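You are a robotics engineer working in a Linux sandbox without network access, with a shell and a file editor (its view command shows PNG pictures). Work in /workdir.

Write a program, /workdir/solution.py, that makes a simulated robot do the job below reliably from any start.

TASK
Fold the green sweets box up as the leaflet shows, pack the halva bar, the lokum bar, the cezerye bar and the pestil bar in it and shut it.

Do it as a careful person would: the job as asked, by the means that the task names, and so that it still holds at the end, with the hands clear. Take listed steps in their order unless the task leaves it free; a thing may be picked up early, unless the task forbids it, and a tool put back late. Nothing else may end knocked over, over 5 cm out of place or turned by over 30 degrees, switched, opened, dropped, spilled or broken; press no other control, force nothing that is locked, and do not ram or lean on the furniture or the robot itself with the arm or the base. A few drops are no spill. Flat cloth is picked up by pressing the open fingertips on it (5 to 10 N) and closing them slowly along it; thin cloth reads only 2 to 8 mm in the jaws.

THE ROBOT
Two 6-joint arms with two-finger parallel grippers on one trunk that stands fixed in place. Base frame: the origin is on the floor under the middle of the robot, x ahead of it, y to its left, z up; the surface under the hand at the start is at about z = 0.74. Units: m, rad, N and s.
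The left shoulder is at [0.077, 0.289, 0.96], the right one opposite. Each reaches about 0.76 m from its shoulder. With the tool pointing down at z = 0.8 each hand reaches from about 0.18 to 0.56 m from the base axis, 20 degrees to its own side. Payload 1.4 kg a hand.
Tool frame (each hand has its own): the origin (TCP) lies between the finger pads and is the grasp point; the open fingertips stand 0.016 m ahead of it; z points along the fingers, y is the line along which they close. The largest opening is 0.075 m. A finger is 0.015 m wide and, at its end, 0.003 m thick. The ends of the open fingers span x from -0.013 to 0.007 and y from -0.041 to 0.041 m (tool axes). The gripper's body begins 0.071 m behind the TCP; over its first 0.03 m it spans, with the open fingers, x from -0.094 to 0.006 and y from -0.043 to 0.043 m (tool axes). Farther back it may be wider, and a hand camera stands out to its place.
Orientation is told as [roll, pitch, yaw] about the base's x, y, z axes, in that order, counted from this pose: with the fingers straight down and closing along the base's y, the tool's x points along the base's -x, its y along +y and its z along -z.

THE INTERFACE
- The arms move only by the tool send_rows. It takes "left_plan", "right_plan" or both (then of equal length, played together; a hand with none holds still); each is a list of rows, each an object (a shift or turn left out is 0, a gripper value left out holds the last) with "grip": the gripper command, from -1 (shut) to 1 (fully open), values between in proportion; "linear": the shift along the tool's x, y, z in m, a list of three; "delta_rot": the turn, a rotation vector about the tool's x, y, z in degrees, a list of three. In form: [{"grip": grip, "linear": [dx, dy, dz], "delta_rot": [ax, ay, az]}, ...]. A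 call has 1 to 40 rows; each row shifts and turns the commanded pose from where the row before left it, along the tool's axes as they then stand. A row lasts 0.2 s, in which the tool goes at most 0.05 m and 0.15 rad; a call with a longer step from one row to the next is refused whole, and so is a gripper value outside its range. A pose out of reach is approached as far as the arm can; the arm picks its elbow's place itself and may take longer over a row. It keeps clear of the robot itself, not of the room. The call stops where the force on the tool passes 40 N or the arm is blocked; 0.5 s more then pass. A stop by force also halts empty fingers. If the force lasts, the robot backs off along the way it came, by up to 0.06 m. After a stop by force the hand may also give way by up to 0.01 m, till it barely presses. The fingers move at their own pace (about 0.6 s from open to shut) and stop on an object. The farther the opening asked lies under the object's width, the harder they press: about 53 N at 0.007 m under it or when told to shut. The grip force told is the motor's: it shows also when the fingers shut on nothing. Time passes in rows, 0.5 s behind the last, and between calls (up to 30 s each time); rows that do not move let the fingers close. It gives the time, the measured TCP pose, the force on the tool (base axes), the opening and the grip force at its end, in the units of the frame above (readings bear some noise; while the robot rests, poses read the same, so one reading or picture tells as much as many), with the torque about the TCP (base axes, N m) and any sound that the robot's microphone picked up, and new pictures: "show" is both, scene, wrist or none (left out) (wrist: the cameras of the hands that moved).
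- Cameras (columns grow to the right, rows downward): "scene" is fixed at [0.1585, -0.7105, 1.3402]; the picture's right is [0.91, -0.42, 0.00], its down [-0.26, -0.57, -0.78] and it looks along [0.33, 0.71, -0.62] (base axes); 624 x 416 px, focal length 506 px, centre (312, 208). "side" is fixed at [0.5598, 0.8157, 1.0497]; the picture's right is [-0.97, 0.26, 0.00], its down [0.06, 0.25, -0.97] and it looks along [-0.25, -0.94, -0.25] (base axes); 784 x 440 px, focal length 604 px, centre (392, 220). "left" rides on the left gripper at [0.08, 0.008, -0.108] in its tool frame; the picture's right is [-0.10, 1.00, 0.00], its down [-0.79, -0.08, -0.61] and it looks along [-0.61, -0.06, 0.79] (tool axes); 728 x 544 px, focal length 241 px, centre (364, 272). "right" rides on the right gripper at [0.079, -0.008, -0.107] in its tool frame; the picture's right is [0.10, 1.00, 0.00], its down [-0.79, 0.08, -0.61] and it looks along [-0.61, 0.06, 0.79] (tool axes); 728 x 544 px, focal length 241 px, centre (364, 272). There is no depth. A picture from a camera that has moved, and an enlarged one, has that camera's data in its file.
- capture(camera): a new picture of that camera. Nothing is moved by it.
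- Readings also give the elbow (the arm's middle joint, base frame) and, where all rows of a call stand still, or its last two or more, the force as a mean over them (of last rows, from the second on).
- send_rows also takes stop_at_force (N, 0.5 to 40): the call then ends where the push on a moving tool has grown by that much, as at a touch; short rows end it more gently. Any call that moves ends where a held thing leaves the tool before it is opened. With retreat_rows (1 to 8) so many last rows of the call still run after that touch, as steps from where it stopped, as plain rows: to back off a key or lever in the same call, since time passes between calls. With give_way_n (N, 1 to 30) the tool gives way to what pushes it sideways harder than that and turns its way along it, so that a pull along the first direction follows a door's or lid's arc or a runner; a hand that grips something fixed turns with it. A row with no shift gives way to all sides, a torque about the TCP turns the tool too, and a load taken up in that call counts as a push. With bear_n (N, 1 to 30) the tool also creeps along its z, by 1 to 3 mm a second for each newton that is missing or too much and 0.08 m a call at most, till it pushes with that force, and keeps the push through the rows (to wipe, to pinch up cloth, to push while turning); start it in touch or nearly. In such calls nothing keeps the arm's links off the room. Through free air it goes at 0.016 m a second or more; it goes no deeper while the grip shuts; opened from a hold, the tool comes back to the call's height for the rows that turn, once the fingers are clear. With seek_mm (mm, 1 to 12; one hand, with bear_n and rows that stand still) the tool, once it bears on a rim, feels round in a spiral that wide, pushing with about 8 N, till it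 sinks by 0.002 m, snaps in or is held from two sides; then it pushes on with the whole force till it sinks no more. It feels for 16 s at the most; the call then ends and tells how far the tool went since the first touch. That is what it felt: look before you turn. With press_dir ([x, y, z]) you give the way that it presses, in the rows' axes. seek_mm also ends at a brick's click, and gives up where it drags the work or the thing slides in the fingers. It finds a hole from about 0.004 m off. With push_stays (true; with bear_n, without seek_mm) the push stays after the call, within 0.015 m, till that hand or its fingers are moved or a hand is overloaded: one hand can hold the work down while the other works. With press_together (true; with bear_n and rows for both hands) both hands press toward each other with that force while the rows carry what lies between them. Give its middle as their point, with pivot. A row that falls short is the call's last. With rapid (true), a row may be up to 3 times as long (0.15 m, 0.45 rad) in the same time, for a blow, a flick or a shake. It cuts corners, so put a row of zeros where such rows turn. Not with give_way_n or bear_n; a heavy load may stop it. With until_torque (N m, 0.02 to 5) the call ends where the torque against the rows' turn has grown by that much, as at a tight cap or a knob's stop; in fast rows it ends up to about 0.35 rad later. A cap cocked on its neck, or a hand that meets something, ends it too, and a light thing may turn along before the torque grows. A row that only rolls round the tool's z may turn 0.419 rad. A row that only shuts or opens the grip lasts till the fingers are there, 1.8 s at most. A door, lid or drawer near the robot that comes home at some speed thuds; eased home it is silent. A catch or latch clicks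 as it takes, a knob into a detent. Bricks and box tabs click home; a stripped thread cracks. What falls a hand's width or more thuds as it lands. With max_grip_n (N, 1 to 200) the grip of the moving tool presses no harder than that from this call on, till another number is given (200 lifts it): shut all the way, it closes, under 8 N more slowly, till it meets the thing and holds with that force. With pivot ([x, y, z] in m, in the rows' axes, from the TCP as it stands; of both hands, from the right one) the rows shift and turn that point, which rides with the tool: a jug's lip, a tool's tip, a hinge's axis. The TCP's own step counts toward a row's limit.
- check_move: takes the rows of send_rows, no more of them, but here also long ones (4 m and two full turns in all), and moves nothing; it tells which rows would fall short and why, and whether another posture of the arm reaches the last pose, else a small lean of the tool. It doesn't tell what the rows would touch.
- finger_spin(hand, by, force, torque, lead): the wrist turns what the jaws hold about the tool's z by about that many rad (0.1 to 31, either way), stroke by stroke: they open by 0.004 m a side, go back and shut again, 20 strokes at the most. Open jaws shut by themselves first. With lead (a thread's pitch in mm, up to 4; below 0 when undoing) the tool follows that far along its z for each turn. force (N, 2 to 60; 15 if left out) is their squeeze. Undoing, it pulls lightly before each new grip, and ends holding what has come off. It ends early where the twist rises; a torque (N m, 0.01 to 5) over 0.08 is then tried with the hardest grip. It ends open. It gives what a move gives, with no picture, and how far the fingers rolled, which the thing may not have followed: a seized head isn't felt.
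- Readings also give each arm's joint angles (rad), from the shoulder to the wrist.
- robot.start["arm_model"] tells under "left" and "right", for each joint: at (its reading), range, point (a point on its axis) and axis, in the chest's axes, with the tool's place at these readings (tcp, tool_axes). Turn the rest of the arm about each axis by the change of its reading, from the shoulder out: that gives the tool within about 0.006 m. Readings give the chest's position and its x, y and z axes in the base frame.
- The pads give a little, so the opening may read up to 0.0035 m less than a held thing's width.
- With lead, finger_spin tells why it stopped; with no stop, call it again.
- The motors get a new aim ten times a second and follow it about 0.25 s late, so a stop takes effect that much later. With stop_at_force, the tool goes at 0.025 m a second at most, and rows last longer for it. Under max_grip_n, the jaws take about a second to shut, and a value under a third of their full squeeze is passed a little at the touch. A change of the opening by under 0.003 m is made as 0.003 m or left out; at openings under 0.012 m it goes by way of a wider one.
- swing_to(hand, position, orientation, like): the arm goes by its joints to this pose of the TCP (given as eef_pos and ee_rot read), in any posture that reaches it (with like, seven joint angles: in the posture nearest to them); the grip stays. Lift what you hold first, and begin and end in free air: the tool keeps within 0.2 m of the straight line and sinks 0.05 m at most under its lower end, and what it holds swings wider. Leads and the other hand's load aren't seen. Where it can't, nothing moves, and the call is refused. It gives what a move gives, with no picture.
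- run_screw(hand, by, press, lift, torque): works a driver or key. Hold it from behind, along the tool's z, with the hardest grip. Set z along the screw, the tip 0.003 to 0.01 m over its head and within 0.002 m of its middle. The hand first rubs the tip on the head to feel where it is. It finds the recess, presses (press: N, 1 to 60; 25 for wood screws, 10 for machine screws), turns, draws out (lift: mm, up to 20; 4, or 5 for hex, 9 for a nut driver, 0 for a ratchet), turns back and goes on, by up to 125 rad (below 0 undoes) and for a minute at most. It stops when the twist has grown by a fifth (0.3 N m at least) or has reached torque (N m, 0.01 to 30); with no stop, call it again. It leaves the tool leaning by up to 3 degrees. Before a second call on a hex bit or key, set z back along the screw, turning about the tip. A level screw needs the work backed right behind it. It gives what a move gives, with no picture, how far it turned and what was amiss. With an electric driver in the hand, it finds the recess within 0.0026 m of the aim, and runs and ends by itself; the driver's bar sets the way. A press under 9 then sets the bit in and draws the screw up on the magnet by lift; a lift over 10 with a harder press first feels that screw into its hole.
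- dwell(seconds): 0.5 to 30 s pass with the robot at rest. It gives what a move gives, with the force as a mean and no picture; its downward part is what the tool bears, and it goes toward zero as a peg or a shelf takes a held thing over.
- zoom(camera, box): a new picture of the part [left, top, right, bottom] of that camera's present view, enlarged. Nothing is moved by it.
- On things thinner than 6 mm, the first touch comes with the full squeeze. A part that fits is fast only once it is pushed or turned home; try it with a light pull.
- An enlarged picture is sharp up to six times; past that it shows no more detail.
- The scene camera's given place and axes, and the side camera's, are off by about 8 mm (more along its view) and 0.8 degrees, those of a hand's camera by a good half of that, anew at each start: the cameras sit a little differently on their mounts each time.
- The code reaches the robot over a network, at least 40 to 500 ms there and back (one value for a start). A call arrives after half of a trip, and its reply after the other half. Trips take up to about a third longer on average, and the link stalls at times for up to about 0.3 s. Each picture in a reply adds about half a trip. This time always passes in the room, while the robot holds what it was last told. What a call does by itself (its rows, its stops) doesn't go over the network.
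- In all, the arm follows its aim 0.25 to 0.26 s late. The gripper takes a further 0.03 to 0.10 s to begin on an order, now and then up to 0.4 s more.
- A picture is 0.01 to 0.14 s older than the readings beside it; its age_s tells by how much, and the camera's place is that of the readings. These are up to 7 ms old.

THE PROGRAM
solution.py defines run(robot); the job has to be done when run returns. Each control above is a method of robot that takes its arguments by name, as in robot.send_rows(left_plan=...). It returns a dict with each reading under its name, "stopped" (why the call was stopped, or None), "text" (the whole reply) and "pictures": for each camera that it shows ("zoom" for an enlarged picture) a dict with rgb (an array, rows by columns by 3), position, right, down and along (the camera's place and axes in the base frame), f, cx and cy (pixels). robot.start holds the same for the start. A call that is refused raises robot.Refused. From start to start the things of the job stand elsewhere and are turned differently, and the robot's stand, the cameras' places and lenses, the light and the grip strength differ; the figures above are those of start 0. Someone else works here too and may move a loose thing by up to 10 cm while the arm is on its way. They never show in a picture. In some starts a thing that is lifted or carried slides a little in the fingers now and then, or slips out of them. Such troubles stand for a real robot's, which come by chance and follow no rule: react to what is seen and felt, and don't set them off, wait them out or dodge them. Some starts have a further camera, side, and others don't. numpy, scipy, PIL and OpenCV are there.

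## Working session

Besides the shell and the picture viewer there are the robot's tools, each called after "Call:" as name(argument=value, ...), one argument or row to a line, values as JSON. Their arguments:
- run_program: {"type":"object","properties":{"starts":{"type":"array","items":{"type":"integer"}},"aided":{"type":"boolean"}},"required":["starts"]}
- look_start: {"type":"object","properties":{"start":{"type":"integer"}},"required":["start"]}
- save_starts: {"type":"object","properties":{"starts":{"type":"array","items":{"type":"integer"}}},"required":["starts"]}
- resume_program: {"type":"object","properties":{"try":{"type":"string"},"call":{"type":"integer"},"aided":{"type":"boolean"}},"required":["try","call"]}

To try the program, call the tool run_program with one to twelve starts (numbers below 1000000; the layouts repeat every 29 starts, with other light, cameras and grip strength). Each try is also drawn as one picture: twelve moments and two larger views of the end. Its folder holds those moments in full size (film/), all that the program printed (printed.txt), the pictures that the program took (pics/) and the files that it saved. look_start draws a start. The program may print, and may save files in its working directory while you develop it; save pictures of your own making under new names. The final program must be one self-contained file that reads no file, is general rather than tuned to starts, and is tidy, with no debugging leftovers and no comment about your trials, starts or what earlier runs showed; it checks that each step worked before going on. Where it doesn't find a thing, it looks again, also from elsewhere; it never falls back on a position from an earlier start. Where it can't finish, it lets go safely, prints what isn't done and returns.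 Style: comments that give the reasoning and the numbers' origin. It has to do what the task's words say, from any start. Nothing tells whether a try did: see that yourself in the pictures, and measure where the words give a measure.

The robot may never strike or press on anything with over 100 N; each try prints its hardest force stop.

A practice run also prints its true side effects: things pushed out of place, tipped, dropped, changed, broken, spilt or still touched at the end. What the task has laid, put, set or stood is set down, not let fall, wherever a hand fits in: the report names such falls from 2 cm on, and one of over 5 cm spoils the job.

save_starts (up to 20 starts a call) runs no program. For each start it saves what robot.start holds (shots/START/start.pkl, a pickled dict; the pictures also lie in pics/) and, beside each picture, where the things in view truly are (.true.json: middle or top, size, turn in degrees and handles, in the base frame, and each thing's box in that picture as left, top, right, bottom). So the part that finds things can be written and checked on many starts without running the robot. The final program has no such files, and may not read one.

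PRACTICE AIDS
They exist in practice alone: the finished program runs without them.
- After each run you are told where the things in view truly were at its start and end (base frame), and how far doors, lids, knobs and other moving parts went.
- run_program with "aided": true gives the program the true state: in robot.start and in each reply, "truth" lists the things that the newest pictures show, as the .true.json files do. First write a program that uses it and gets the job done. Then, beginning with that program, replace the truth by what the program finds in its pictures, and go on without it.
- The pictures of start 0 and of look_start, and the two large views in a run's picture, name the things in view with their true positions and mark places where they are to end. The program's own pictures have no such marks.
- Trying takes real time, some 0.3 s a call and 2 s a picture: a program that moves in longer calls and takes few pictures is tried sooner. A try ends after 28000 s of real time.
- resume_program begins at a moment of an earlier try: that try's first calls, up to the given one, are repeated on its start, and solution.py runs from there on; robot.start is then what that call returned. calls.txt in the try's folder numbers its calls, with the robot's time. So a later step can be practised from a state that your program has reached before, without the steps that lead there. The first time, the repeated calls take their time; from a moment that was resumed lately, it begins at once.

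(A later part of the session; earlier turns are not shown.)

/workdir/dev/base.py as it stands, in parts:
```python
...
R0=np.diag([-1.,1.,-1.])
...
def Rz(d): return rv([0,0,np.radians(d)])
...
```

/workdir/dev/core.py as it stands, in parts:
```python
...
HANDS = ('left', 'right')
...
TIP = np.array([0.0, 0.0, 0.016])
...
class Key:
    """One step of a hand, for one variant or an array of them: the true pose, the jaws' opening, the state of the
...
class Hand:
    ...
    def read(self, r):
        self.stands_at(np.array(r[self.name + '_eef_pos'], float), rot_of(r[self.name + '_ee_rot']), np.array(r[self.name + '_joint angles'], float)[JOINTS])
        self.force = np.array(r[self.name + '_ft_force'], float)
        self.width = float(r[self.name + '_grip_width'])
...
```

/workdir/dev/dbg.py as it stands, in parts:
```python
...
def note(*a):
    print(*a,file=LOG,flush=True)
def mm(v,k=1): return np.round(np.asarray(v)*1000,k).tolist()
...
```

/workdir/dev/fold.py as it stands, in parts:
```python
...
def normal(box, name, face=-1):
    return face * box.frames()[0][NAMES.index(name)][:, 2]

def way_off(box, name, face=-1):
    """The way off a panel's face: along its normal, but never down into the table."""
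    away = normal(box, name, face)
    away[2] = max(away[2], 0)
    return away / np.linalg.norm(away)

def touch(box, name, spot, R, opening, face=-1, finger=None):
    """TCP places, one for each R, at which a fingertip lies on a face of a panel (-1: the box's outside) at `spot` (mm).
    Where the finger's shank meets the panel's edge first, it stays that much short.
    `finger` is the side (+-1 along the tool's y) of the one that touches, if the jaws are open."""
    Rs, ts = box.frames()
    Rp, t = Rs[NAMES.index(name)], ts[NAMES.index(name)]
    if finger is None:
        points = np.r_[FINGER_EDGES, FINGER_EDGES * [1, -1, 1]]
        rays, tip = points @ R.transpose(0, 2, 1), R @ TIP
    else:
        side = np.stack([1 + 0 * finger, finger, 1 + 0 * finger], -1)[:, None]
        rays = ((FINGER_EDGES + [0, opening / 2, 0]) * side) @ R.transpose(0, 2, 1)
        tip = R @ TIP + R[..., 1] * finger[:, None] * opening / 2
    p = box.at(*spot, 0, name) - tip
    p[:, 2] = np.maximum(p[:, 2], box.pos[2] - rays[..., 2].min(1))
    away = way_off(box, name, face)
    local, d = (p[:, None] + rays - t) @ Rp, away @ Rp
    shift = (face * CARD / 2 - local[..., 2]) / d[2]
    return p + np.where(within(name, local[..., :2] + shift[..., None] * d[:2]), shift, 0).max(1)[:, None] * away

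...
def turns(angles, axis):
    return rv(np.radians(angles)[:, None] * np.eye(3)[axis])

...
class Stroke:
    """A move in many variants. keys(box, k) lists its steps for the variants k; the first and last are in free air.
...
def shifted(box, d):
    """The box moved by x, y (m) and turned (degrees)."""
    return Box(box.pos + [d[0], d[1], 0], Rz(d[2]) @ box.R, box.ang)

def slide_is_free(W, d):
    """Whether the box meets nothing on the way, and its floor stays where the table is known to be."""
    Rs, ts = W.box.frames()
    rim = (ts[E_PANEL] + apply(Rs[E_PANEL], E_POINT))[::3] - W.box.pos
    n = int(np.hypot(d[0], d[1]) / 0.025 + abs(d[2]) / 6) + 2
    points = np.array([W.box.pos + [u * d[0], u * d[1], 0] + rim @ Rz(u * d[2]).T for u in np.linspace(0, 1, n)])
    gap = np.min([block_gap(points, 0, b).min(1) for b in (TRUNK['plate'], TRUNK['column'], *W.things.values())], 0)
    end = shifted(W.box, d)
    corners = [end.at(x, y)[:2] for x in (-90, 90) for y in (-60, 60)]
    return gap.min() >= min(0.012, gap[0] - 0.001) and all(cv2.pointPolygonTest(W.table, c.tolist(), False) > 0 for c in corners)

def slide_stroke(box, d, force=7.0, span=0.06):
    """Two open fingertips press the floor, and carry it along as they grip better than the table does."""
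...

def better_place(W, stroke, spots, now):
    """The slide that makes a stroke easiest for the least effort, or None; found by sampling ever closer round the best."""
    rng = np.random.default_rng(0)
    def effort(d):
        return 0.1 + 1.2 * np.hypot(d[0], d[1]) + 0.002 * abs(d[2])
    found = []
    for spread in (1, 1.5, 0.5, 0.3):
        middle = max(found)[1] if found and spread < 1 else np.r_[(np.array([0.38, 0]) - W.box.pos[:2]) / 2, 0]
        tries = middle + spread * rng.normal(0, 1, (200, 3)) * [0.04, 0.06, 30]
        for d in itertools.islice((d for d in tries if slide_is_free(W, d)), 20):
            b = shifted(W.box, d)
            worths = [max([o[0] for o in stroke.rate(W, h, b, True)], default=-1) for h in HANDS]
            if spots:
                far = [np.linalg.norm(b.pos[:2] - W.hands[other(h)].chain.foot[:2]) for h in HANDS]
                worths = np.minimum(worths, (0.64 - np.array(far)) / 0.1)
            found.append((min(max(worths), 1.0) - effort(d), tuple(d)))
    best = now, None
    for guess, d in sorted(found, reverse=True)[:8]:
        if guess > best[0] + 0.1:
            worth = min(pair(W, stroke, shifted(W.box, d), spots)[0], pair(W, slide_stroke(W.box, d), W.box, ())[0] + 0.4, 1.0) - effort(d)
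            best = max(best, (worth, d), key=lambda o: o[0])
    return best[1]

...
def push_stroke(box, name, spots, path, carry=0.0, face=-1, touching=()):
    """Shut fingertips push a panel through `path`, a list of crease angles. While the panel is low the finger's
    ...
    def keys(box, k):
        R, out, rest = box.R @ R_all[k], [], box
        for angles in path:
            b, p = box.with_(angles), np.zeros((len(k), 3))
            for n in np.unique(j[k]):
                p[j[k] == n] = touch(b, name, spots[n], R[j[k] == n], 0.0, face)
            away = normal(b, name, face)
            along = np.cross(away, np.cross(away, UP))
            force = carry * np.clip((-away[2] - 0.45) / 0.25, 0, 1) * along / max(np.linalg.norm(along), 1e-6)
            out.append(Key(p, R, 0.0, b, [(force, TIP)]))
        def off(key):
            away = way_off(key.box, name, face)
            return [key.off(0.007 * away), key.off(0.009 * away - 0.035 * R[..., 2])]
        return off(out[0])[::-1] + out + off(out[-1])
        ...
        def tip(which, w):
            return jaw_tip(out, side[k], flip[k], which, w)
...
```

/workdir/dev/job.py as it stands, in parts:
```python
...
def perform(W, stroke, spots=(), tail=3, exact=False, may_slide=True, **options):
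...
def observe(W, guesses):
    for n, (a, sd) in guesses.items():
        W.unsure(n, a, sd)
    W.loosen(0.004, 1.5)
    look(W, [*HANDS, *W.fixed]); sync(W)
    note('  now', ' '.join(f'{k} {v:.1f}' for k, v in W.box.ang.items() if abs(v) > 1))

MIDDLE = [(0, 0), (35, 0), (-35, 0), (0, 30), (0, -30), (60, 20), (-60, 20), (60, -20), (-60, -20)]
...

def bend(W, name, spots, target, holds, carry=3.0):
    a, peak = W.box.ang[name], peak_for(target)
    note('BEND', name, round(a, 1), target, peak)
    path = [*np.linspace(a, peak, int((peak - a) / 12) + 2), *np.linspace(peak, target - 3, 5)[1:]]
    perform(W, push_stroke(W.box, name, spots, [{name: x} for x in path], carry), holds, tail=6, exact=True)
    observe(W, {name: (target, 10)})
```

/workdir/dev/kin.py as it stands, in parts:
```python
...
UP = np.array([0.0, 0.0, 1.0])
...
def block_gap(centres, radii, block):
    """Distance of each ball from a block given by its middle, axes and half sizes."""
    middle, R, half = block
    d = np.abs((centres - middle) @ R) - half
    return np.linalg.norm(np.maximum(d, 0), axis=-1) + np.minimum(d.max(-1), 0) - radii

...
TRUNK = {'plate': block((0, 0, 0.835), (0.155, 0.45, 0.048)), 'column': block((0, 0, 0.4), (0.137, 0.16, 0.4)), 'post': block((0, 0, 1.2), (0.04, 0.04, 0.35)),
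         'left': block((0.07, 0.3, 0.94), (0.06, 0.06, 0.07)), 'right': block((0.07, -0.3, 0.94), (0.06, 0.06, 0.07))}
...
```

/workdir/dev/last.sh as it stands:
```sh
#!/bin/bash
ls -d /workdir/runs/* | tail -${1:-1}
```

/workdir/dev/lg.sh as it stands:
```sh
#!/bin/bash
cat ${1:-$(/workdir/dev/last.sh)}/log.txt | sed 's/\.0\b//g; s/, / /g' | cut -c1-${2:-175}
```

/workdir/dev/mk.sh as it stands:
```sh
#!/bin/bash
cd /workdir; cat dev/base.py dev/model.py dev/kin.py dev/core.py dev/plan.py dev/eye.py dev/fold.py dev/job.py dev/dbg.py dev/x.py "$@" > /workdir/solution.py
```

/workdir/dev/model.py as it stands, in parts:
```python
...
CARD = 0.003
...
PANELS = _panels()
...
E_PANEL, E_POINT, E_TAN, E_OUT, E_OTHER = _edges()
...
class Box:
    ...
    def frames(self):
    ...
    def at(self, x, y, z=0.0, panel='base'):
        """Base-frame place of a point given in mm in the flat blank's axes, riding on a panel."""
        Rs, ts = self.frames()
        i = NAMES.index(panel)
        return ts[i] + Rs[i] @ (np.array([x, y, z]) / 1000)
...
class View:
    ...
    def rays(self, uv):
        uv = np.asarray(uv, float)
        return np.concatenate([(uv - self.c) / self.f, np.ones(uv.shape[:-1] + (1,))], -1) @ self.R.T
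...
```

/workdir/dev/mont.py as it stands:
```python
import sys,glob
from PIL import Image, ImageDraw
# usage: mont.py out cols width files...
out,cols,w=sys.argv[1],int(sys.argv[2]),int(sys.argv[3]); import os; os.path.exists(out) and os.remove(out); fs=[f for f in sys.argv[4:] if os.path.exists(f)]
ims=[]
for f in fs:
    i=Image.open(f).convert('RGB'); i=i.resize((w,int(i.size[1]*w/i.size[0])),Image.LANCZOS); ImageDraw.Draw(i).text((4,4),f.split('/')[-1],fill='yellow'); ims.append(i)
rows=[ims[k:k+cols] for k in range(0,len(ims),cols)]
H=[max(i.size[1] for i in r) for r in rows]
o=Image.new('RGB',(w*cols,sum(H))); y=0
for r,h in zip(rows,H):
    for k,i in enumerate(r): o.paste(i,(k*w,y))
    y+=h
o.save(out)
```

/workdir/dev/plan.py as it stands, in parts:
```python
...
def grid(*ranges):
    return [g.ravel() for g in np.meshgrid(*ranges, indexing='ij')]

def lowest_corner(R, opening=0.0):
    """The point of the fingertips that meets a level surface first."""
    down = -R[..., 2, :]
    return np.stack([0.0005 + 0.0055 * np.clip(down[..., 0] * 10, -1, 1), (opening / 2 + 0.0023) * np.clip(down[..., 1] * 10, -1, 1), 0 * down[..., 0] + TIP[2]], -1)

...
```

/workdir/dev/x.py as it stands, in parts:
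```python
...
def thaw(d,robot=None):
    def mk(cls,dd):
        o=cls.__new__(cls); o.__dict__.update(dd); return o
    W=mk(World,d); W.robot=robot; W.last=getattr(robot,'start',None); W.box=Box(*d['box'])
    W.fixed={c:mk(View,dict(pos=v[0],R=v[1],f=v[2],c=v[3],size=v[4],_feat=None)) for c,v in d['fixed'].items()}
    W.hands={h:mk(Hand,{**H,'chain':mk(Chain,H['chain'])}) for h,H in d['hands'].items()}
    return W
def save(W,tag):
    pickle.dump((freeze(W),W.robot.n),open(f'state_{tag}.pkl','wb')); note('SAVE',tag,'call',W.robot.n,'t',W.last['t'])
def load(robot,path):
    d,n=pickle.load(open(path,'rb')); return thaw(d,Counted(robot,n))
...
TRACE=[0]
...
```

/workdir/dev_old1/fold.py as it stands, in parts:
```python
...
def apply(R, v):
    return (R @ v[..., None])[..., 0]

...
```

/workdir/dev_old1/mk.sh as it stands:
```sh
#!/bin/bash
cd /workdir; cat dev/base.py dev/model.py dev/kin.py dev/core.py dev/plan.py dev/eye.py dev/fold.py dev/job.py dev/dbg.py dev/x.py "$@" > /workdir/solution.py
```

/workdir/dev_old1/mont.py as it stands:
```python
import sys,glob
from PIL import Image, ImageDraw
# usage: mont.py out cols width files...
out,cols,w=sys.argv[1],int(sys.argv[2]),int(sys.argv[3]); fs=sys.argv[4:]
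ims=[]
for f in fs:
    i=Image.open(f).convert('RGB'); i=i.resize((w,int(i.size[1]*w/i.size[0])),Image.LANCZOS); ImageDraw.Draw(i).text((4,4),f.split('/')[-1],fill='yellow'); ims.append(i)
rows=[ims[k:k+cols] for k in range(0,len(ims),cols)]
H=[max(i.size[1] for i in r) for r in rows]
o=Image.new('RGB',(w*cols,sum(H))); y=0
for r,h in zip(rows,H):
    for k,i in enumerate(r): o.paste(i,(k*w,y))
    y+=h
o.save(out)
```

```bash
cd /workdir; dev/lg.sh
```

```text
SCOOP side+
READY right 14 1.13
look 5 right (194 223) off [3 -1 -0] 0 
TRUE peak 11 side+ 5.4 [357 -71] 0 0
look 15 left right scene side (934 1012) off [4 -3 -0] 0 
  now side+ 5.3
SCOOP side+
READY right 14 1.13
look 20 right (195 220) off [3 -3 -0] 1 
TRUE peak 26 side+ 13.1 [352 -71] 0 0
look 30 left right scene side (942 1060) off [4 -3 -0] 1 
  now side+ 12
SAVE scooped+ call 33 t 36.2
BEND side+ 12 82 137.27272727272728
READY right 326 0.68
look 38 left (123 156) off [3 -0 -0] 0 
look 41 right (143 171) off [2 -1 -0] 0 
TRUE peak 51 side+ 13.3 [350 -71] -1 0
look 57 left right scene side (674 902) off [3 -0 -0] 0 side+ 73/13
  now side+ 13.3
SAVE side+ call 60 t 73.2
SCOOP side-
SLIDE 0.32 [ 0.014 -0.008  2.928]
READY right 117 1.21
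look 66 right (138 164) off [2 1 -0] 0 
TRUE peak 72 side+ 13.3 [351 -72] 0 0
look 76 left right scene side (952 1053) off [4 -0 -0] 0 
READY left 10 0.57
look 83 left (129 157) off [2 1 -0] 0 
TRUE peak 92 side+ 13.3 side- 12.1 [349 -73] 0 0
look 96 left right scene side (890 1020) off [3 1 0] 0 
  now side+ 12.3 side- 11.7
SAVE scooped- call 99 t 123.8
BEND side- 11.7 82 137.27272727272728
SLIDE 0.19 [ 0.046  0.007 -6.218]
READY right 117 1.21
look 102 right (132 170) off [3 2 0] -1 
TRUE peak 108 side+ 13.3 side- 12.1 [366 -73] 0 0
look 112 left right scene side (889 999) off [4 2 0] 0 
READY left 49 0.59
look 120 right (150 183) off [4 2 -0] 0 
look 123 left (94 105) off [2 3 -0] 0 
TRUE peak 135 side+ 13.3 side- 12.9 [371 -72] 0 0
look 141 left right scene side (612 937) off [3 1 -0] 0 side- 88/13
  now side+ 12.2 side- 12.9
SAVE side- call 144 t 194.6
BEND fear+ 0 85 139.54545454545453
SLIDE 0.44 [-0.038 -0.005 -4.407]
READY right 117 1.21
look 150 right (143 168) off [3 3 -0] 0 
TRUE peak 159 side+ 13.3 side- 12.9 [353 -74] -2 0
look 163 left right scene side (1024 1153) off [3 2 -0] -1 
READY right 146 0.64
look 170 left (126 144) off [3 2 -0] -1 
look 173 right (131 157) off [3 -1 -0] -1 
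TRUE peak 187 side+ 13.6 fear+ 2.5 side- 12.9 [352 -74] -2 0
look 193 left right scene side (751 931) off [3 2 0] -1 fear+ 84/2
  now side+ 12.2 fear+ 2.5 side- 12.2
BEND bear+ 0.1 85 139.54545454545453
READY left 235 0.62
look 202 right (157 171) off [3 2 0] -1 
look 205 left (100 101) off [-1 -1 0] -1 
TRUE peak 218 side+ 11.5 bear+ 134.9 side- 12.9 [353 -74] -2 0
look 224 left right scene side (667 768) off [2 1 0] -1 
  now side+ 12.2 fear+ 2.4 bear+ 76.8 side- 12.1
SAVE ears+ call 227 t 317.1
BEND fear- 0.1 85 139.54545454545453
SLIDE 0.07 [0.04  0.037 2.234]
READY right 107 1.21
look 233 right (171 200) off [4 3 0] -1 
TRUE peak 239 side+ 11.5 fear+ 2.5 bear+ 75.6 side- 12.9 [363 -63] -1 0
look 243 left right scene side (963 1142) off [3 2 0] 0 
READY right 146 0.65
look 250 left (97 123) off [3 2 0] 0 
look 253 right (129 152) off [1 -0 0] 0 
TRUE peak 264 side+ 11.5 fear+ 2.9 bear+ 75.5 side- 13.9 [378 -50] 1 0
look 270 left right scene side (705 900) off [4 2 1] 0 fear- 84/0
  now side+ 12.1 fear+ 2.3 bear+ 76.3 side- 12.3
BEND bear- 0 85 139.54545454545453
READY left 139 0.62
look 279 right (124 147) off [4 2 1] 0 
look 282 left (115 127) off [2 0 1] 0 
TRUE peak 295 side+ 11.5 fear+ 2.9 bear+ 75.5 side- 13.2 bear- 7.6 [384 -43] -4 0
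look 301 left right scene side (727 931) off [3 2 1] 0 bear- 86/8
  now side+ 12 fear+ 2.4 bear+ 76.1 side- 12.3 bear- 7.6
SAVE ears- call 304 t 429.6
```

```bash
cd /workdir; python3 - <<'E'
s=open('dev/fold.py').read()
s=s.replace("""    p[:, 2] = np.maximum(p[:, 2], box.pos[2] - rays[..., 2].min(1))
""","""    # The tip stays a centimetre under the panel's highest edge, so that this can't slip off it.
    brim = (PANELS[name]['outline'] @ Rp[2, :2]).max() + t[2]
    p[:, 2] = np.maximum(np.minimum(p[:, 2], brim - 0.011 - tip[:, 2]), box.pos[2] - rays[..., 2].min(1))
""")
open('dev/fold.py','w').write(s)
E
cat > dev/e23.py <<'E'
def run2(robot):
    W=load(robot,'/workdir/runs/037_start20/state_scooped+.pkl'); TRACE[0]=2
    bend(W,'side+',[(128,y) for y in(0,-35,35)],82,MIDDLE); save(W,'side+')
    perform(W,slide_stroke(W.box,(0.04,0.05,-15)),may_slide=False)
E
dev/mk.sh dev/e23.py
```

```text
(no output)
```

Call:
resume_program(
  try="037_start20",
  call=33,
  aided=true,
)

```text
start 20: the program ran to its end; ended at 105 s after 66 calls; force stops 0; side effects: none; picture: runs/038_start20/film.png
truly, at the start (base frame, m): green sweets box middle [0.354, -0.071, 0.741], turned 0.0 degrees; halva bar middle [0.273, 0.258, 0.749], turned -1.0 degrees; green sweets box inside top [0.354, -0.069, 0.743], turned 0.0 degrees; lokum bar middle [0.446, 0.293, 0.749], turned 77.0 degrees; cezerye bar middle [0.25, -0.302, 0.749], turned -4.0 degrees; pestil bar middle [0.401, -0.289, 0.749], turned -174.0 degrees; green sweets box inner wall middle [0.354, -0.212, 0.741], turned to 0.0 degrees (shut 90.0, open 0.0); green sweets box wall top middle [0.354, -0.186, 0.741], turned to -0.0 degrees (shut 90.0, open 0.0); green sweets box front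 wall middle [0.354, -0.16, 0.741], turned to -0.0 degrees (shut 90.0, open 0.0); green sweets box left front ear middle [0.235, -0.163, 0.741], turned to -0.0 degrees (shut 90.0, open 0.0); green sweets box left lid wing middle [0.245, 0.105, 0.741], turned to 0.0 degrees (shut 90.0, open 0.0); green sweets box left back ear middle [0.235, 0.018, 0.741], turned to 0.0 degrees (shut 90.0, open 0.0); green sweets box lid middle [0.354, 0.102, 0.741], turned to -0.0 degrees (shut 90.0, open 0.0); green sweets box back wall middle [0.354, 0.018, 0.741], turned to -0.0 degrees (shut 90.0, open 0.0); green sweets box right front ear middle [0.473, -0.163, 0.741], turned to -0.0 degrees (shut 90.0, open 0.0); green sweets box left side middle [0.235, -0.071, 0.741], turned to 0.0 degrees (shut 90.0, open 0.0)
truly, at the end (base frame, m): green sweets box middle [0.38, -0.044, 0.742], turned 0.0 degrees; halva bar middle [0.273, 0.258, 0.749], turned -1.0 degrees; green sweets box inside top [0.38, -0.042, 0.743], turned 0.0 degrees; lokum bar middle [0.446, 0.293, 0.749], turned 77.0 degrees; cezerye bar middle [0.25, -0.302, 0.749], turned -4.0 degrees; pestil bar middle [0.401, -0.289, 0.749], turned -174.0 degrees; green sweets box back wall middle [0.381, 0.045, 0.742], turned to -0.0 degrees (shut 90.0, open 0.0); green sweets box right side middle [0.499, -0.045, 0.747], turned to 13.5 degrees (shut 90.0, open 0.0); green sweets box front wall middle [0.38, -0.133, 0.742], turned to 0.0 degrees (shut 90.0, open 0.0); green sweets box right back ear middle [0.499, 0.044, 0.747], turned to 0.0 degrees (shut 90.0, open 0.0); green sweets box left side middle [0.261, -0.044, 0.742], turned to 0.0 degrees (shut 90.0, open 0.0); green sweets box wall top middle [0.38, -0.159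, 0.742], turned to -0.0 degrees (shut 90.0, open 0.0); green sweets box left back ear middle [0.262, 0.045, 0.742], turned to 0.0 degrees (shut 90.0, open 0.0); green sweets box lid middle [0.381, 0.129, 0.741], turned to 0.0 degrees (shut 90.0, open 0.0); green sweets box right front ear middle [0.498, -0.136, 0.747], turned to 0.0 degrees (shut 90.0, open 0.0); green sweets box inner wall middle [0.38, -0.185, 0.742], turned to -0.0 degrees (shut 90.0, open 0.0)
truly, parts that move: green sweets box inner wall turns from 90 (shut) to 0 (open) degrees: 0 at the start, 0 to 0 on the way, -0 at the end; green sweets box wall top turns from 90 (shut) to 0 (open) degrees: -0 at the start, -0 to -0 on the way, -0 at the end; green sweets box front wall turns from 90 (shut) to 0 (open) degrees: -0 at the start, -0 to -0 on the way, 0 at the end; green sweets box left front ear turns from 90 (shut) to 0 (open) degrees: -0 at the start, -0 to -0 on the way, 0 at the end; green sweets box left lid wing turns from 90 (shut) to 0 (open) degrees: 0 at the start, 0 to 0 on the way, 0 at the end; green sweets box left back ear turns from 90 (shut) to 0 (open) degrees: 0 at the start, 0 to 0 on the way, 0 at the end; green sweets box lid turns from 90 (shut) to 0 (open) degrees: -0 at the start, -0 to -0 on the way, 0 at the end; green sweets box back wall turns from 90 (shut) to 0 (open) degrees: -0 at the start, -0 to -0 on the way, -0 at the end
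```

```bash
cd /workdir; dev/lg.sh
```

```text
BEND side+ 12 82 137.27272727272728
READY right 326 0.67
look 38 left (121 156) off [3 -0 -0] 0 
look 41 right (141 171) off [2 -1 -0] 0 
   s 0 tips [149.9 0.7 2] [149.9 0.7 2] w 0 0 G 0.1 lag [1 -1 0] [-0 -0 -0] push [0 0 0] F [-2 -0 -2]  box [-2 1] 0
   s 1 tips [141.9 -1.1 2.8] [141.9 -1.1 2.8] w 0 0 G 0 lag [0 1 4] [0 -0 -0] push [-3 0 -1] F [-9 -2 3] side+ 15 box [-2 1] 0
   s 2 tips [138.8 0.1 12.3] [138.8 0.1 12.3] w 0 0 G 0.1 lag [-6 1 9] [0 1 -0] push [-2 0 -2] F [-12 -3 3] side+ 27 box [-2 1] 0
   s 3 tips [122.2 -2 26.9] [122.2 -2 26.9] w 0 0 G 0.1 lag [-3 2 2] [1 0 0] push [0 0 0] F [-7 -3 2] side+ 14 box [-2 1] 0
   s 4 tips [103.3 -0.3 32.4] [103.3 -0.3 32.4] w 0 0 G 0.1 lag [-1 0 -1] [0 0 0] push [0 0 0] F [-7 -2 1] side+ 14 box [-2 1] 0
   s 5 tips [88.8 -1.2 30.9] [88.8 -1.2 30.9] w 0 0 G 0.1 lag [-1 1 -0] [0 0 -0] push [0 0 0] F [-7 -2 2] side+ 14 box [-2 1] 0
   s 6 tips [77.4 1.2 24.9] [77.4 1.2 24.9] w 0 0 G 0 lag [0 -1 -1] [0 0 -0] push [0 0 0] F [-7 -2 2] side+ 14 box [-2 1] 0
TRUE peak 61 side+ 13.5 [350 -71] -1 0
   s 7 tips [91.3 0.1 30] [91.3 0.1 30] w 0 0 G 0.1 lag [-0 1 2] [0 -0 -0] push [0 0 0] F [7 3 -1] side+ 14 box [-2 1] 0
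   s 8 tips [112.6 1.3 31.5] [112.6 1.3 31.5] w 0 0 G 0 lag [-0 -1 -1] [-0 -0 -0] push [0 0 0] F [5 1 -1] side+ 14 box [-2 1] 0
   s 9 tips [120.8 -13.6 62.9] [120.8 -13.6 62.9] w 0 0 G 0 lag [1 0 1] [0 -0 0] push [0 0 0] F [0 -1 3] side+ 14 box [-2 1] 0
look 70 left right scene side (668 824) off [3 -1 -0] 0 side+ 78/14
  now side+ 13.5
SAVE side+ call 73 t 76.8
READY right 112 1.21
look 79 right (151 196) off [2 1 -0] 0 
   s 10 tips [-14.1 -25.9 6.2] [16.2 26.4 6.2] w 60.4 60 G 0.1 lag [-1 -0 0] [-0 -0 0] push [0 0 0] F [0 -0 -3]  box [-2 -1] 0
   s 11 tips [-14.2 -27.2 1] [15.8 25.2 0.6] w 60.4 60 G 0 lag [-1 1 1] [0 -0 -0] push [0 0 -7] F [1 1 -10]  box [-2 -1] 0
   s 12 tips [-18 -22.2 5] [15.2 27.6 1] w 60 60 G 0 lag [15 14 -1] [3 -3 -1] push [0 0 -7] F [6 7 -13]  box [-2 -1] 0
   s 13 tips [-16.5 -13.1 8.2] [20.5 33.4 1.1] w 59.9 60 G 0.1 lag [25 23 -3] [4 -5 -1] push [0 0 -7] F [7 7 -13]  box [2 4] 0
   s 14 tips [-8.5 2.5 9.2] [32.2 45.6 1.2] w 59.8 60 G 0.1 lag [28 26 -4] [5 -6 -2] push [0 0 -7] F [8 8 -12]  box [13 15] 0
TRUE peak 93 side+ 13.5 [365 -55] -1 0
   s 15 tips [14.9 23.8 5.9] [57.4 66.7 4.5] w 60.4 60 G 0.1 lag [4 5 2] [1 -1 -0] push [0 0 0] F [-1 1 4]  box [27 26] 0
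   s 16 tips [18 28.9 30.5] [60.6 71.7 30.4] w 60.4 60 G 0.1 lag [0 -0 1] [-0 -0 -0] push [0 0 0] F [-0 -0 3]  box [27 26] 0
```

```bash
cd /workdir; python3 - <<'E'
s=open('dev/fold.py').read()
s=s.replace("""            away = normal(b, name, face)
            along = np.cross(away, np.cross(away, UP))
            force = carry * np.clip((-away[2] - 0.45) / 0.25, 0, 1) * along / max(np.linalg.norm(along), 1e-6)
            out.append(Key(p, R, 0.0, b, [(force, TIP)]))
""","""            force = -carry * np.clip(-normal(b, name, face)[2] / 0.5 - 0.1, 0, 1) * way_off(b, name, face)
            out.append(Key(p, R, 0.0, b, [(force, TIP)]))
""")
a=s.index("def slide_is_free");b=s.index("def better_place")
s=s[:a]+'''def slide_path(W, d):
    """The steps of a slide, which turns the box before or after shifting it, or None. The box must
    meet nothing on the way, and its floor must stay where the table is known to be."""
    Rs, ts = W.box.frames()
    rim = (ts[E_PANEL] + apply(Rs[E_PANEL], E_POINT))[::3] - W.box.pos
    end = shifted(W.box, d)
    if any(cv2.pointPolygonTest(W.table, end.at(x, y)[:2].tolist(), False) < 0 for x in (-90, 90) for y in (-60, 60)):
        return None
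    for corner in np.array([(d[0], d[1], 0), (0, 0, d[2])]):
        legs = [np.linspace(a, b, int(np.abs((b - a) / [0.02, 0.02, 7]).max()) + 2) for a, b in ((0 * corner, corner), (corner, d))]
        points = np.array([W.box.pos + [x, y, 0] + rim @ Rz(turn).T for x, y, turn in np.concatenate(legs)])
        gap = np.min([block_gap(points, 0, b).min(1) for b in (TRUNK['plate'], TRUNK['column'], *W.things.values())], 0)
        if gap.min() >= min(0.012, gap[0] - 0.001):
            return legs
    return None

def slide_stroke(box, legs, span=0.07):
    """Two open fingertips press the floor, and carry it along as they grip better than the table does.
    A shift needs only a light touch; a turn needs a firm one, so that both tips bear."""
    j, spin, side = grid(np.arange(5), np.arange(0, 360, 15), (-30, -15, 0, 15, 30))
    spots = np.array([(0, 0), (30, 0), (-30, 0), (0, 15), (0, -15)]) / 1000
    R_all = turns(spin, 2) @ turns(side, 1) @ R0
    def keys(box, k):
        def key(d, force):
            b = shifted(box, d)
            R, tip = b.R @ R_all[k], lowest_corner(R_all[k])
            return Key(b.pos + spots[j[k]] @ b.R[:, :2].T + CARD / 2 * UP - apply(R, tip), R, span, b, [(force, tip)])
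        steps = [key(legs[0][0], -2 * UP)]
        for leg in legs:
            way = (leg[-1] - leg[0]) * [1, 1, 0]
            force, drag = (4, 3 * way / np.linalg.norm(way)) if np.any(way) else (11, 0)
            if np.any(leg[-1] != leg[0]):
                steps += [key(leg[0], -force * UP)] + [key(d, drag - force * UP) for d in leg] + [key(leg[-1], -2 * UP)]
        return [steps[0].off(0.03 * UP), steps[0].off(0.005 * UP)] + steps + [steps[-1].off(0.006 * UP), steps[-1].off(0.03 * UP)]
    return Stroke(box, keys, 0.003 * np.abs(side) + 0.05 * (j > 0), ())

'''+s[b:]
s=s.replace("if slide_is_free(W, d))","if slide_path(W, d))").replace("slide_stroke(W.box, d)","slide_stroke(W.box, slide_path(W, d))")
open('dev/fold.py','w').write(s)
s=open('dev/job.py').read()
s=s.replace("path = [*np.linspace(a, peak, int((peak - a) / 12) + 2)","path = [*np.linspace(a, peak, int((peak - a) / 8) + 2)").replace("carry=3.0","carry=4.0")
open('dev/job.py','w').write(s)
E
cat > dev/e23.py <<'E'
def run2(robot):
    W=load(robot,'/workdir/runs/037_start20/state_scooped+.pkl'); TRACE[0]=2
    bend(W,'side+',[(128,y) for y in(0,-35,35)],82,MIDDLE); save(W,'side+'); TRACE[0]=3
    perform(W,slide_stroke(W.box,slide_path(W,(0.03,0.03,12))),may_slide=False)
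E
dev/mk.sh dev/e23.py
```

```text
(no output)
```

Call:
resume_program(
  try="037_start20",
  call=33,
  aided=true,
)

```text
start 20: the program ran to its end; ended at 112 s after 77 calls; force stops 0; side effects: none; picture: runs/039_start20/film.png
truly, at the start (base frame, m): green sweets box middle [0.354, -0.071, 0.741], turned 0.0 degrees; halva bar middle [0.273, 0.258, 0.749], turned -1.0 degrees; green sweets box inside top [0.354, -0.069, 0.743], turned 0.0 degrees; lokum bar middle [0.446, 0.293, 0.749], turned 77.0 degrees; cezerye bar middle [0.25, -0.302, 0.749], turned -4.0 degrees; pestil bar middle [0.401, -0.289, 0.749], turned -174.0 degrees; green sweets box inner wall middle [0.354, -0.212, 0.741], turned to 0.0 degrees (shut 90.0, open 0.0); green sweets box wall top middle [0.354, -0.186, 0.741], turned to -0.0 degrees (shut 90.0, open 0.0); green sweets box front wall middle [0.354, -0.16, 0.741], turned to -0.0 degrees (shut 90.0, open 0.0); green sweets box left front ear middle [0.235, -0.163, 0.741], turned to -0.0 degrees (shut 90.0, open 0.0); green sweets box left lid wing middle [0.245, 0.105, 0.741], turned to 0.0 degrees (shut 90.0, open 0.0); green sweets box left back ear middle [0.235, 0.018, 0.741], turned to 0.0 degrees (shut 90.0, open 0.0); green sweets box lid middle [0.354, 0.102, 0.741], turned to -0.0 degrees (shut 90.0, open 0.0); green sweets box back wall middle [0.354, 0.018, 0.741], turned to -0.0 degrees (shut 90.0, open 0.0); green sweets box right front ear middle [0.473, -0.163, 0.741], turned to -0.0 degrees (shut 90.0, open 0.0); green sweets box left side middle [0.235, -0.071, 0.741], turned to 0.0 degrees (shut 90.0, open 0.0)
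truly, at the end (base frame, m): green sweets box middle [0.366, -0.053, 0.741], turned 0.0 degrees; halva bar middle [0.273, 0.258, 0.749], turned -1.0 degrees; green sweets box inside top [0.366, -0.051, 0.743], turned 0.0 degrees; lokum bar middle [0.446, 0.293, 0.749], turned 77.0 degrees; cezerye bar middle [0.25, -0.302, 0.749], turned -4.0 degrees; pestil bar middle [0.401, -0.289, 0.749], turned -174.0 degrees; green sweets box back wall middle [0.365, 0.036, 0.742], turned to -0.0 degrees (shut 90.0, open 0.0); green sweets box right side middle [0.475, -0.052, 0.76], turned to 56.8 degrees (shut 90.0, open 0.0); green sweets box front wall middle [0.367, -0.142, 0.742], turned to 0.0 degrees (shut 90.0, open 0.0); green sweets box wall top middle [0.367, -0.168, 0.742], turned to -0.0 degrees (shut 90.0, open 0.0); green sweets box right back ear middle [0.474, 0.036, 0.76], turned to 0.0 degrees (shut 90.0, open 0.0); green sweets box left side middle [0.247, -0.054, 0.742], turned to 0.0 degrees (shut 90.0, open 0.0); green sweets box right front ear middle [0.475, -0.144, 0.76], turned to 0.0 degrees (shut 90.0, open 0.0); green sweets box inner wall middle [0.367, -0.194, 0.742], turned to -0.0 degrees (shut 90.0, open 0.0); green sweets box left back ear middle [0.246, 0.035, 0.742], turned to 0.0 degrees (shut 90.0, open 0.0); green sweets box left front ear middle [0.248, -0.146, 0.742], turned to 0.0 degrees (shut 90.0, open 0.0)
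truly, parts that move: green sweets box inner wall turns from 90 (shut) to 0 (open) degrees: 0 at the start, 0 to 0 on the way, -0 at the end; green sweets box wall top turns from 90 (shut) to 0 (open) degrees: -0 at the start, -0 to -0 on the way, -0 at the end; green sweets box front wall turns from 90 (shut) to 0 (open) degrees: -0 at the start, -0 to -0 on the way, 0 at the end; green sweets box left front ear turns from 90 (shut) to 0 (open) degrees: -0 at the start, -0 to -0 on the way, 0 at the end; green sweets box left lid wing turns from 90 (shut) to 0 (open) degrees: 0 at the start, 0 to 0 on the way, 0 at the end; green sweets box left back ear turns from 90 (shut) to 0 (open) degrees: 0 at the start, 0 to 0 on the way, 0 at the end; green sweets box lid turns from 90 (shut) to 0 (open) degrees: -0 at the start, -0 to -0 on the way, -0 at the end; green sweets box back wall turns from 90 (shut) to 0 (open) degrees: -0 at the start, -0 to -0 on the way, -0 at the end
```

```bash
cd /workdir; dev/lg.sh;  d=$(dev/last.sh); python3 dev/mont.py /tmp/m.png 3 400 $d/s_00[0-5].png
```

```text
BEND side+ 12 82 137.27272727272728
READY right 326 0.67
look 38 left (108 122) off [2 1 -0] 1 
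look 41 right (131 149) off [1 0 -0] 1 
   s 0 tips [149 -1.3 2.2] [149 -1.3 2.2] w 0 0 G 0.1 lag [2 1 0] [0 -1 0] push [0 0 0] F [-3 0 -5]  box [-1 -0] 0
   s 1 tips [142.4 -1.1 1.8] [142.4 -1.1 1.8] w 0 0 G 0.1 lag [0 1 3] [0 -0 0] push [-4 0 0] F [-11 -2 2]  box [-1 -0] 0
   s 2 tips [138.7 -1.4 11.7] [138.7 -1.4 11.7] w 0 0 G 0.1 lag [-0 1 3] [-0 -0 -0] push [-4 0 0] F [-12 -3 2] side+ 26 box [-1 -0] 0
   s 3 tips [132.5 -0.9 21.5] [132.5 -0.9 21.5] w 0 0 G 0 lag [-2 1 3] [0 0 -0] push [-4 -0 0] F [-12 -2 2] side+ 41 box [-1 -0] 0
   s 4 tips [130.1 0.3 25.6] [130.1 0.3 25.6] w 0 0 G 0 lag [-10 0 3] [-0 2 -0] push [-3 0 0] F [-12 -2 3] side+ 47 box [-1 -0] 0
   s 5 tips [128.1 0.7 29.5] [128.1 0.7 29.5] w 0 0 G 0.1 lag [-19 -1 2] [-0 4 0] push [-1 0 0] F [-11 -3 4] side+ 53 box [-1 -0] 0
   s 6 tips [124.7 1 32.3] [124.7 1 32.3] w 0 0 G 0 lag [-27 -1 -0] [-1 5 -0] push [0 0 0] F [-10 -2 3] side+ 58 box [-1 -0] 0
   s 7 tips [115.1 1.6 37] [115.1 1.6 37] w 0 0 G 0.1 lag [-27 0 -6] [-1 6 0] push [0 0 0] F [-10 -1 2] side+ 72 box [-1 -0] 0
   s 8 tips [108.2 1.9 38.7] [108.2 1.9 38.7] w 0 0 G 0 lag [-28 0 -11] [-1 6 0] push [0 0 0] F [-10 1 -1] side+ 81 box [-1 -0] 0
   s 9 tips [101.2 5.5 32.2] [101.2 5.5 32.2] w 0 0 G 0 lag [-23 -5 -8] [-1 5 -0] push [0 0 0] F [-7 1 -5] side+ 90 box [-1 -0] 0
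TRUE peak 71 side+ 105.8 [350 -71] -1 0
   s 10 tips [94.1 4.9 30.3] [94.1 4.9 30.3] w 0 0 G 0 lag [-3 -4 1] [-1 0 -1] push [0 0 0] F [5 2 0] side+ 99 box [-1 -0] 0
   s 11 tips [105 1.7 30.7] [105 1.7 30.7] w 0 0 G 0.1 lag [7 -2 0] [0 -1 -0] push [-1 0 0] F [6 1 -2] side+ 84 box [-1 -0] 0
   s 12 tips [111.9 -19.1 55.2] [111.9 -19.1 55.2] w 0 0 G 0 lag [9 6 8] [1 -3 0] push [0 0 0] F [-0 -0 3] side+ 57 box [-1 -0] 0
look 80 left right scene side (584 784) off [2 1 -0] 0 side+ 74/57
  now side+ 57
SAVE side+ call 83 t 83.9
READY right 37 1.21
look 89 right (152 188) off [2 -0 -0] 0 
   s 13 tips [30.9 10.6 4.2] [-36.3 -6.8 4.8] w 69.4 70 G 0.2 lag [3 -2 2] [-1 -1 0] push [0 0 0] F [1 -1 -3]  box [-2 0] 0
   s 14 tips [32.2 10 0.9] [-34.6 -8.1 0.9] w 69.2 70 G 0.1 lag [1 -1 1] [0 0 -0] push [0 0 -11] F [3 1 -14]  box [-2 0] 0
   s 15 tips [29 20.8 2.8] [-32.7 -10.9 1.9] w 69.4 70 G 0.1 lag [2 -5 -1] [-1 0 -0] push [0 0 -2] F [-2 -3 3]  box [-2 0] 0
   s 16 tips [41.6 37.2 2.8] [-19.7 4.6 2.4] w 69.5 70 G 0.4 lag [4 -6 -1] [-1 -0 -1] push [2 2 -4] F [4 6 -6]  box [5 8] 0
   s 17 tips [55.9 53.5 3] [-5.5 20.9 2.5] w 69.5 70 G 0.1 lag [4 -7 -1] [-1 -0 -1] push [2 2 -4] F [6 6 -6]  box [14 18] 0
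TRUE peak 106 side+ 56.8 [366 -53] 0 0
   s 18 tips [54.8 41 28.5] [-7.4 10.2 30.2] w 69.4 70 G 0 lag [5 6 2] [1 -1 1] push [0 0 0] F [1 -0 3]  box [14 18] 0
```

View /tmp/m.png

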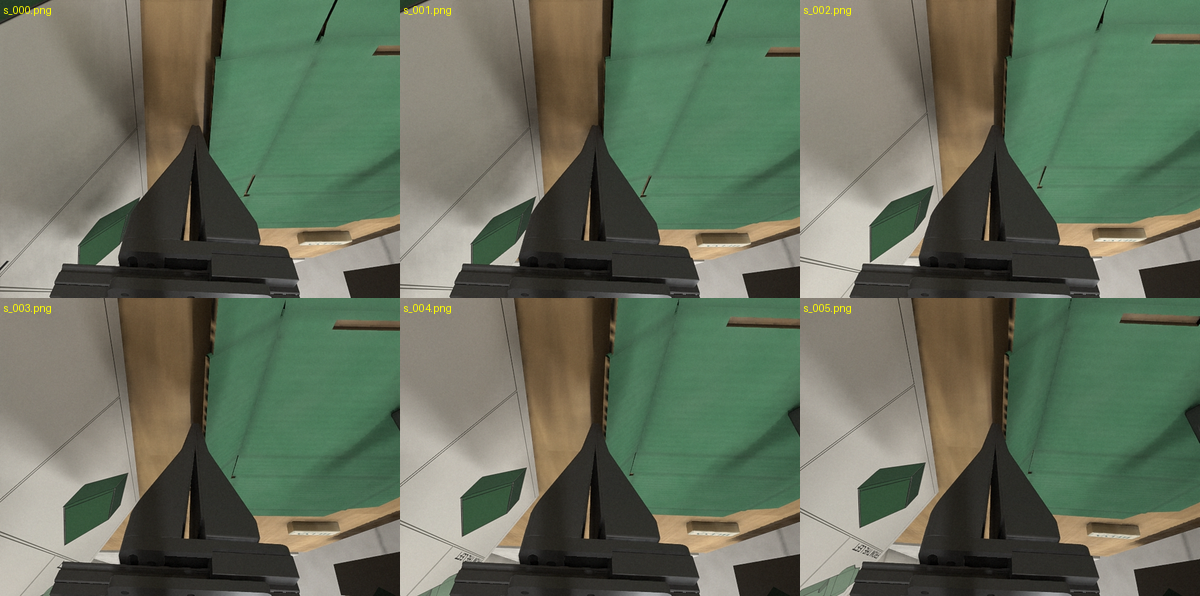

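```bash
cd /workdir; for r in 031 032; do grep -h -E "tips|BEND|TRUE|PUSH" runs/$r*/log.txt | sed 's/\.0\b//g; s/, / /g; s/\] \[[^]]*\] w [^l]*lag/] lag/' | cut -c1-120; echo; done
```

```text
   s 0 tips [145.4 -0.3 8.2] lag [1 0 3] [0 -0 -0] push [0 0 0] F [1 0 -2]  box [-6 2] 0
   s 1 tips [119.3 -2.8 22.9] lag [11 2 2] [1 -2 -0] push [-3 0 2] F [-8 -5 2] side+ 71 box [-6 2] 0
   s 2 tips [82.9 -4.9 29.5] lag [27 4 8] [2 -5 0] push [-8 0 1] F [-9 -4 2] side+ 112 box [-6 2] 0
   s 3 tips [60.2 -6.5 27.3] lag [29 6 10] [2 -6 0] push [-11 0 -4] F [-12 -3 -0] side+ 140 fear+ -10 bear+ -10 box [-6 
   s 4 tips [120.8 -3.8 35.9] lag [6 5 -9] [1 -2 0] push [-2 0 1] F [5 5 -3] side+ 54 fear+ -1 bear+ -1 box [-6 2] 0
   s 5 tips [146.8 -2 46] lag [-3 0 -2] [0 0 -0] push [0 0 0] F [-0 -1 2] side+ 58 fear+ -1 bear+ -1 box [-6 2] 0
   s 6 tips [135.5 -0.6 15.7] lag [4 0 6] [0 -1 0] push [0 0 0] F [-1 -0 -3] fear+ -1 bear+ -1 box [-4 1] 0
   s 7 tips [120.8 1.9 28.7] lag [4 -2 1] [0 -1 0] push [-2 -0 1] F [-7 -3 1] side+ 71 fear+ -1 bear+ -1 box [-4 1] 0
   s 8 tips [83.1 -2 31] lag [23 1 7] [1 -5 -0] push [-6 0 0] F [-7 -5 2] side+ 116 fear+ -1 bear+ -1 box [-4 1] 0
   s 9 tips [63.6 -6.5 28.3] lag [26 6 9] [1 -6 0] push [-10 0 -4] F [-8 -1 -0] side+ 138 fear+ -7 bear+ -7 box [-4 1] 0
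TRUE dwelt 143 side+ 82.4 fear+ 0.6 bear+ 0.6 [336 -72] -1 0
   s 10 tips [99.4 -1.6 25.2] lag [24 2 4] [1 -6 0] push [-2 0 1] F [8 4 -2] side+ 69 box [-4 1] 0
   s 11 tips [142.3 2.8 52.5] lag [-2 -4 -3] [-1 -0 -0] push [0 0 0] F [-1 -1 2] side+ 53 box [-4 1] 0

   s 0 tips [88.3 -2.7 21.1] lag [13 3 10] [1 -2 0] push [-4 0 -1] F [-9 -4 2] side+ 115 box [-3 2] 0
   s 1 tips [90 -2.7 21.7] lag [11 3 9] [1 -2 0] push [-2 0 -0] F [-5 -2 3] side+ 115 box [-3 2] 0
   s 2 tips [97.5 -2.6 24.3] lag [3 3 6] [1 -0 0] push [-0 0 -0] F [-2 -0 3] side+ 106 box [-3 2] 0
   s 3 tips [89.1 -4 22.7] lag [12 4 8] [1 -3 0] push [-4 0 -1] F [-8 -4 2] side+ 115 box [-2 0] 0
   s 4 tips [90.7 -3.5 23] lag [10 4 8] [1 -2 0] push [-2 0 -0] F [-3 0 2] side+ 115 box [-2 0] 0
   s 5 tips [98 -3.1 25.5] lag [3 4 5] [1 -0 0] push [-0 -0 -0] F [-1 0 2] side+ 106 box [-2 0] 0
TRUE dwelt 137 side+ 104.8 [336 -72] -1 0
TRUE dwelt 141 side+ 103.3 [337 -72] -1 0
TRUE dwelt 145 side+ 100.1 [337 -72] -1 0
TRUE rested 154 side+ 53.9 [337 -72] -1 0
   s 6 tips [80.4 -5.1 22.7] lag [6 5 5] [1 -1 0] push [-4 0 -2] F [-9 -3 0] side+ 129 box [-1 1] 0
   s 7 tips [82.3 -4.5 23.2] lag [4 5 5] [1 -1 0] push [-2 0 -1] F [-6 -2 1] side+ 128 box [-1 1] 0
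   s 8 tips [87.3 -4.5 26] lag [-1 5 2] [1 1 1] push [-0 0 -0] F [-4 1 2] side+ 118 box [-1 1] 0
   s 9 tips [78.8 -2.4 23.4] lag [7 2 5] [1 -1 0] push [-4 0 -2] F [-8 -2 0] side+ 132 box [-1 1] 0
   s 10 tips [80.4 -2 23.9] lag [6 2 4] [1 -1 0] push [-2 0 -1] F [-4 -1 0] side+ 132 box [-1 1] 0
   s 11 tips [87.1 -1.4 28.3] lag [-1 2 -0] [1 1 0] push [-0 0 -0] F [-4 -1 2] side+ 118 box [-1 0] 0
TRUE dwelt 179 side+ 117.2 [337 -73] -1 0
TRUE dwelt 183 side+ 116.6 [337 -73] -1 0
TRUE dwelt 187 side+ 115.3 [337 -73] -1 0
TRUE rested 196 side+ 76.1 [337 -73] -1 0
   s 12 tips [78.8 -1.6 20.1] lag [-0 2 4] [0 0 0] push [-3 0 -3] F [-8 -3 0] side+ 134 box [-2 1] 0
   s 13 tips [79.1 -1.6 20.3] lag [-0 2 4] [0 0 0] push [-2 0 -2] F [-5 -2 0] side+ 134 box [-2 1] 0
   s 14 tips [79.5 -1.8 20.7] lag [-1 2 3] [0 0 0] push [-2 0 -2] F [-5 -1 0] side+ 134 box [-2 1] 0
   s 15 tips [78.8 -2.1 19.6] lag [-6 2 -2] [0 1 0] push [-2 -0 -4] F [-8 -2 -2] side+ 135 fear+ -1 bear+ -1 box [-2 1] 
   s 16 tips [78.1 -2.6 19] lag [-5 3 -1] [1 1 0] push [-3 0 -5] F [-8 -1 -2] side+ 135 fear+ -2 bear+ -2 box [-2 1] 0
   s 17 tips [77.4 -3.1 18.4] lag [-5 3 -0] [1 1 0] push [-3 -0 -6] F [-8 -3 -4] side+ 136 fear+ -3 bear+ -3 box [-2 1] 
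   s 18 tips [82.3 0.2 14.7] lag [-13 -0 -4] [-0 3 0] push [-1 0 -4] F [-4 2 -7] side+ 136 fear+ -2 bear+ -2 box [-2 1] 
   s 19 tips [83 0.3 12.9] lag [-14 -0 -2] [-0 3 0] push [-2 0 -6] F [-1 3 -10] side+ 136 fear+ -3 bear+ -3 box [-2 1] 0
   s 20 tips [83.1 0.4 11.9] lag [-14 -0 -1] [-0 3 1] push [-2 0 -8] F [-4 2 -10] side+ 136 fear+ -3 bear+ -3 box [-2 1]
```

```bash
cd /workdir; cat > dev/e24.py <<'E'
def run2(robot):
    W=load(robot,'/workdir/runs/039_start20/state_side+.pkl'); TRACE[0]=1
    W0=thaw(pickle.load(open('/workdir/runs/037_start20/state_scooped+.pkl','rb'))[0])
    for h in HANDS: note(h,mm(W.hands[h].band,0),mm(W0.hands[h].band,0)); W.hands[h].band=W0.hands[h].band
    Hand.learn=lambda s,b: None
    path=[57,70,82,94,106,116,126,136,120,100,80]
    perform(W,push_stroke(W.box,'side+',[(128,y) for y in(0,-35,35)],[{'side+':x} for x in path],0),MIDDLE,tail=5,may_slide=False)
    observe(W,{'side+':(80,10)})
E
dev/mk.sh dev/e24.py
```

```text
(no output)
```

Call:
resume_program(
  try="039_start20",
  call=83,
  aided=true,
)

```text
start 20: the program ran to its end; ended at 113 s after 44 calls; force stops 0; side effects: gb box is still touched; picture: runs/040_start20/film.png
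truly, at the start (base frame, m): green sweets box middle [0.354, -0.071, 0.741], turned 0.0 degrees; halva bar middle [0.273, 0.258, 0.749], turned -1.0 degrees; green sweets box inside top [0.354, -0.069, 0.743], turned 0.0 degrees; lokum bar middle [0.446, 0.293, 0.749], turned 77.0 degrees; cezerye bar middle [0.25, -0.302, 0.749], turned -4.0 degrees; pestil bar middle [0.401, -0.289, 0.749], turned -174.0 degrees; green sweets box inner wall middle [0.354, -0.212, 0.741], turned to 0.0 degrees (shut 90.0, open 0.0); green sweets box wall top middle [0.354, -0.186, 0.741], turned to -0.0 degrees (shut 90.0, open 0.0); green sweets box front wall middle [0.354, -0.16, 0.741], turned to -0.0 degrees (shut 90.0, open 0.0); green sweets box left front ear middle [0.235, -0.163, 0.741], turned to -0.0 degrees (shut 90.0, open 0.0); green sweets box left lid wing middle [0.245, 0.105, 0.741], turned to 0.0 degrees (shut 90.0, open 0.0); green sweets box left back ear middle [0.235, 0.018, 0.741], turned to 0.0 degrees (shut 90.0, open 0.0); green sweets box lid middle [0.354, 0.102, 0.741], turned to -0.0 degrees (shut 90.0, open 0.0); green sweets box back wall middle [0.354, 0.018, 0.741], turned to -0.0 degrees (shut 90.0, open 0.0); green sweets box right front ear middle [0.473, -0.163, 0.741], turned to -0.0 degrees (shut 90.0, open 0.0); green sweets box left side middle [0.235, -0.071, 0.741], turned to 0.0 degrees (shut 90.0, open 0.0)
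truly, at the end (base frame, m): green sweets box middle [0.35, -0.071, 0.741], turned -1.0 degrees; halva bar middle [0.273, 0.258, 0.749], turned -1.0 degrees; green sweets box inside top [0.35, -0.069, 0.743], turned -1.0 degrees; lokum bar middle [0.446, 0.293, 0.749], turned 77.0 degrees; cezerye bar middle [0.25, -0.302, 0.749], turned -4.0 degrees; pestil bar middle [0.401, -0.289, 0.749], turned -174.0 degrees; green sweets box right side middle [0.456, -0.072, 0.762], turned to 63.7 degrees (shut 90.0, open 0.0); green sweets box front wall middle [0.349, -0.16, 0.742], turned to 0.0 degrees (shut 90.0, open 0.0); green sweets box back wall middle [0.35, 0.018, 0.741], turned to 0.0 degrees (shut 90.0, open 0.0); green sweets box right front ear middle [0.455, -0.164, 0.762], turned to 0.0 degrees (shut 90.0, open 0.0); green sweets box right back ear middle [0.457, 0.017, 0.762], turned to 0.0 degrees (shut 90.0, open 0.0); green sweets box left side middle [0.23, -0.07, 0.742], turned to 0.0 degrees (shut 90.0, open 0.0); green sweets box wall top middle [0.348, -0.186, 0.742], turned to -0.0 degrees (shut 90.0, open 0.0); green sweets box inner wall middle [0.348, -0.211, 0.742], turned to -0.0 degrees (shut 90.0, open 0.0); green sweets box left back ear middle [0.231, 0.019, 0.742], turned to 0.0 degrees (shut 90.0, open 0.0); green sweets box left front ear middle [0.23, -0.162, 0.742], turned to 0.0 degrees (shut 90.0, open 0.0)
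truly, parts that move: green sweets box inner wall turns from 90 (shut) to 0 (open) degrees: 0 at the start, 0 to 0 on the way, -0 at the end; green sweets box wall top turns from 90 (shut) to 0 (open) degrees: -0 at the start, -0 to -0 on the way, -0 at the end; green sweets box front wall turns from 90 (shut) to 0 (open) degrees: -0 at the start, -0 to -0 on the way, 0 at the end; green sweets box left front ear turns from 90 (shut) to 0 (open) degrees: -0 at the start, -0 to -0 on the way, 0 at the end; green sweets box left lid wing turns from 90 (shut) to 0 (open) degrees: 0 at the start, 0 to 0 on the way, 0 at the end; green sweets box left back ear turns from 90 (shut) to 0 (open) degrees: 0 at the start, 0 to 0 on the way, 0 at the end; green sweets box lid turns from 90 (shut) to 0 (open) degrees: -0 at the start, -0 to -0 on the way, 0 at the end; green sweets box back wall turns from 90 (shut) to 0 (open) degrees: -0 at the start, -0 to -0 on the way, 0 at the end
```

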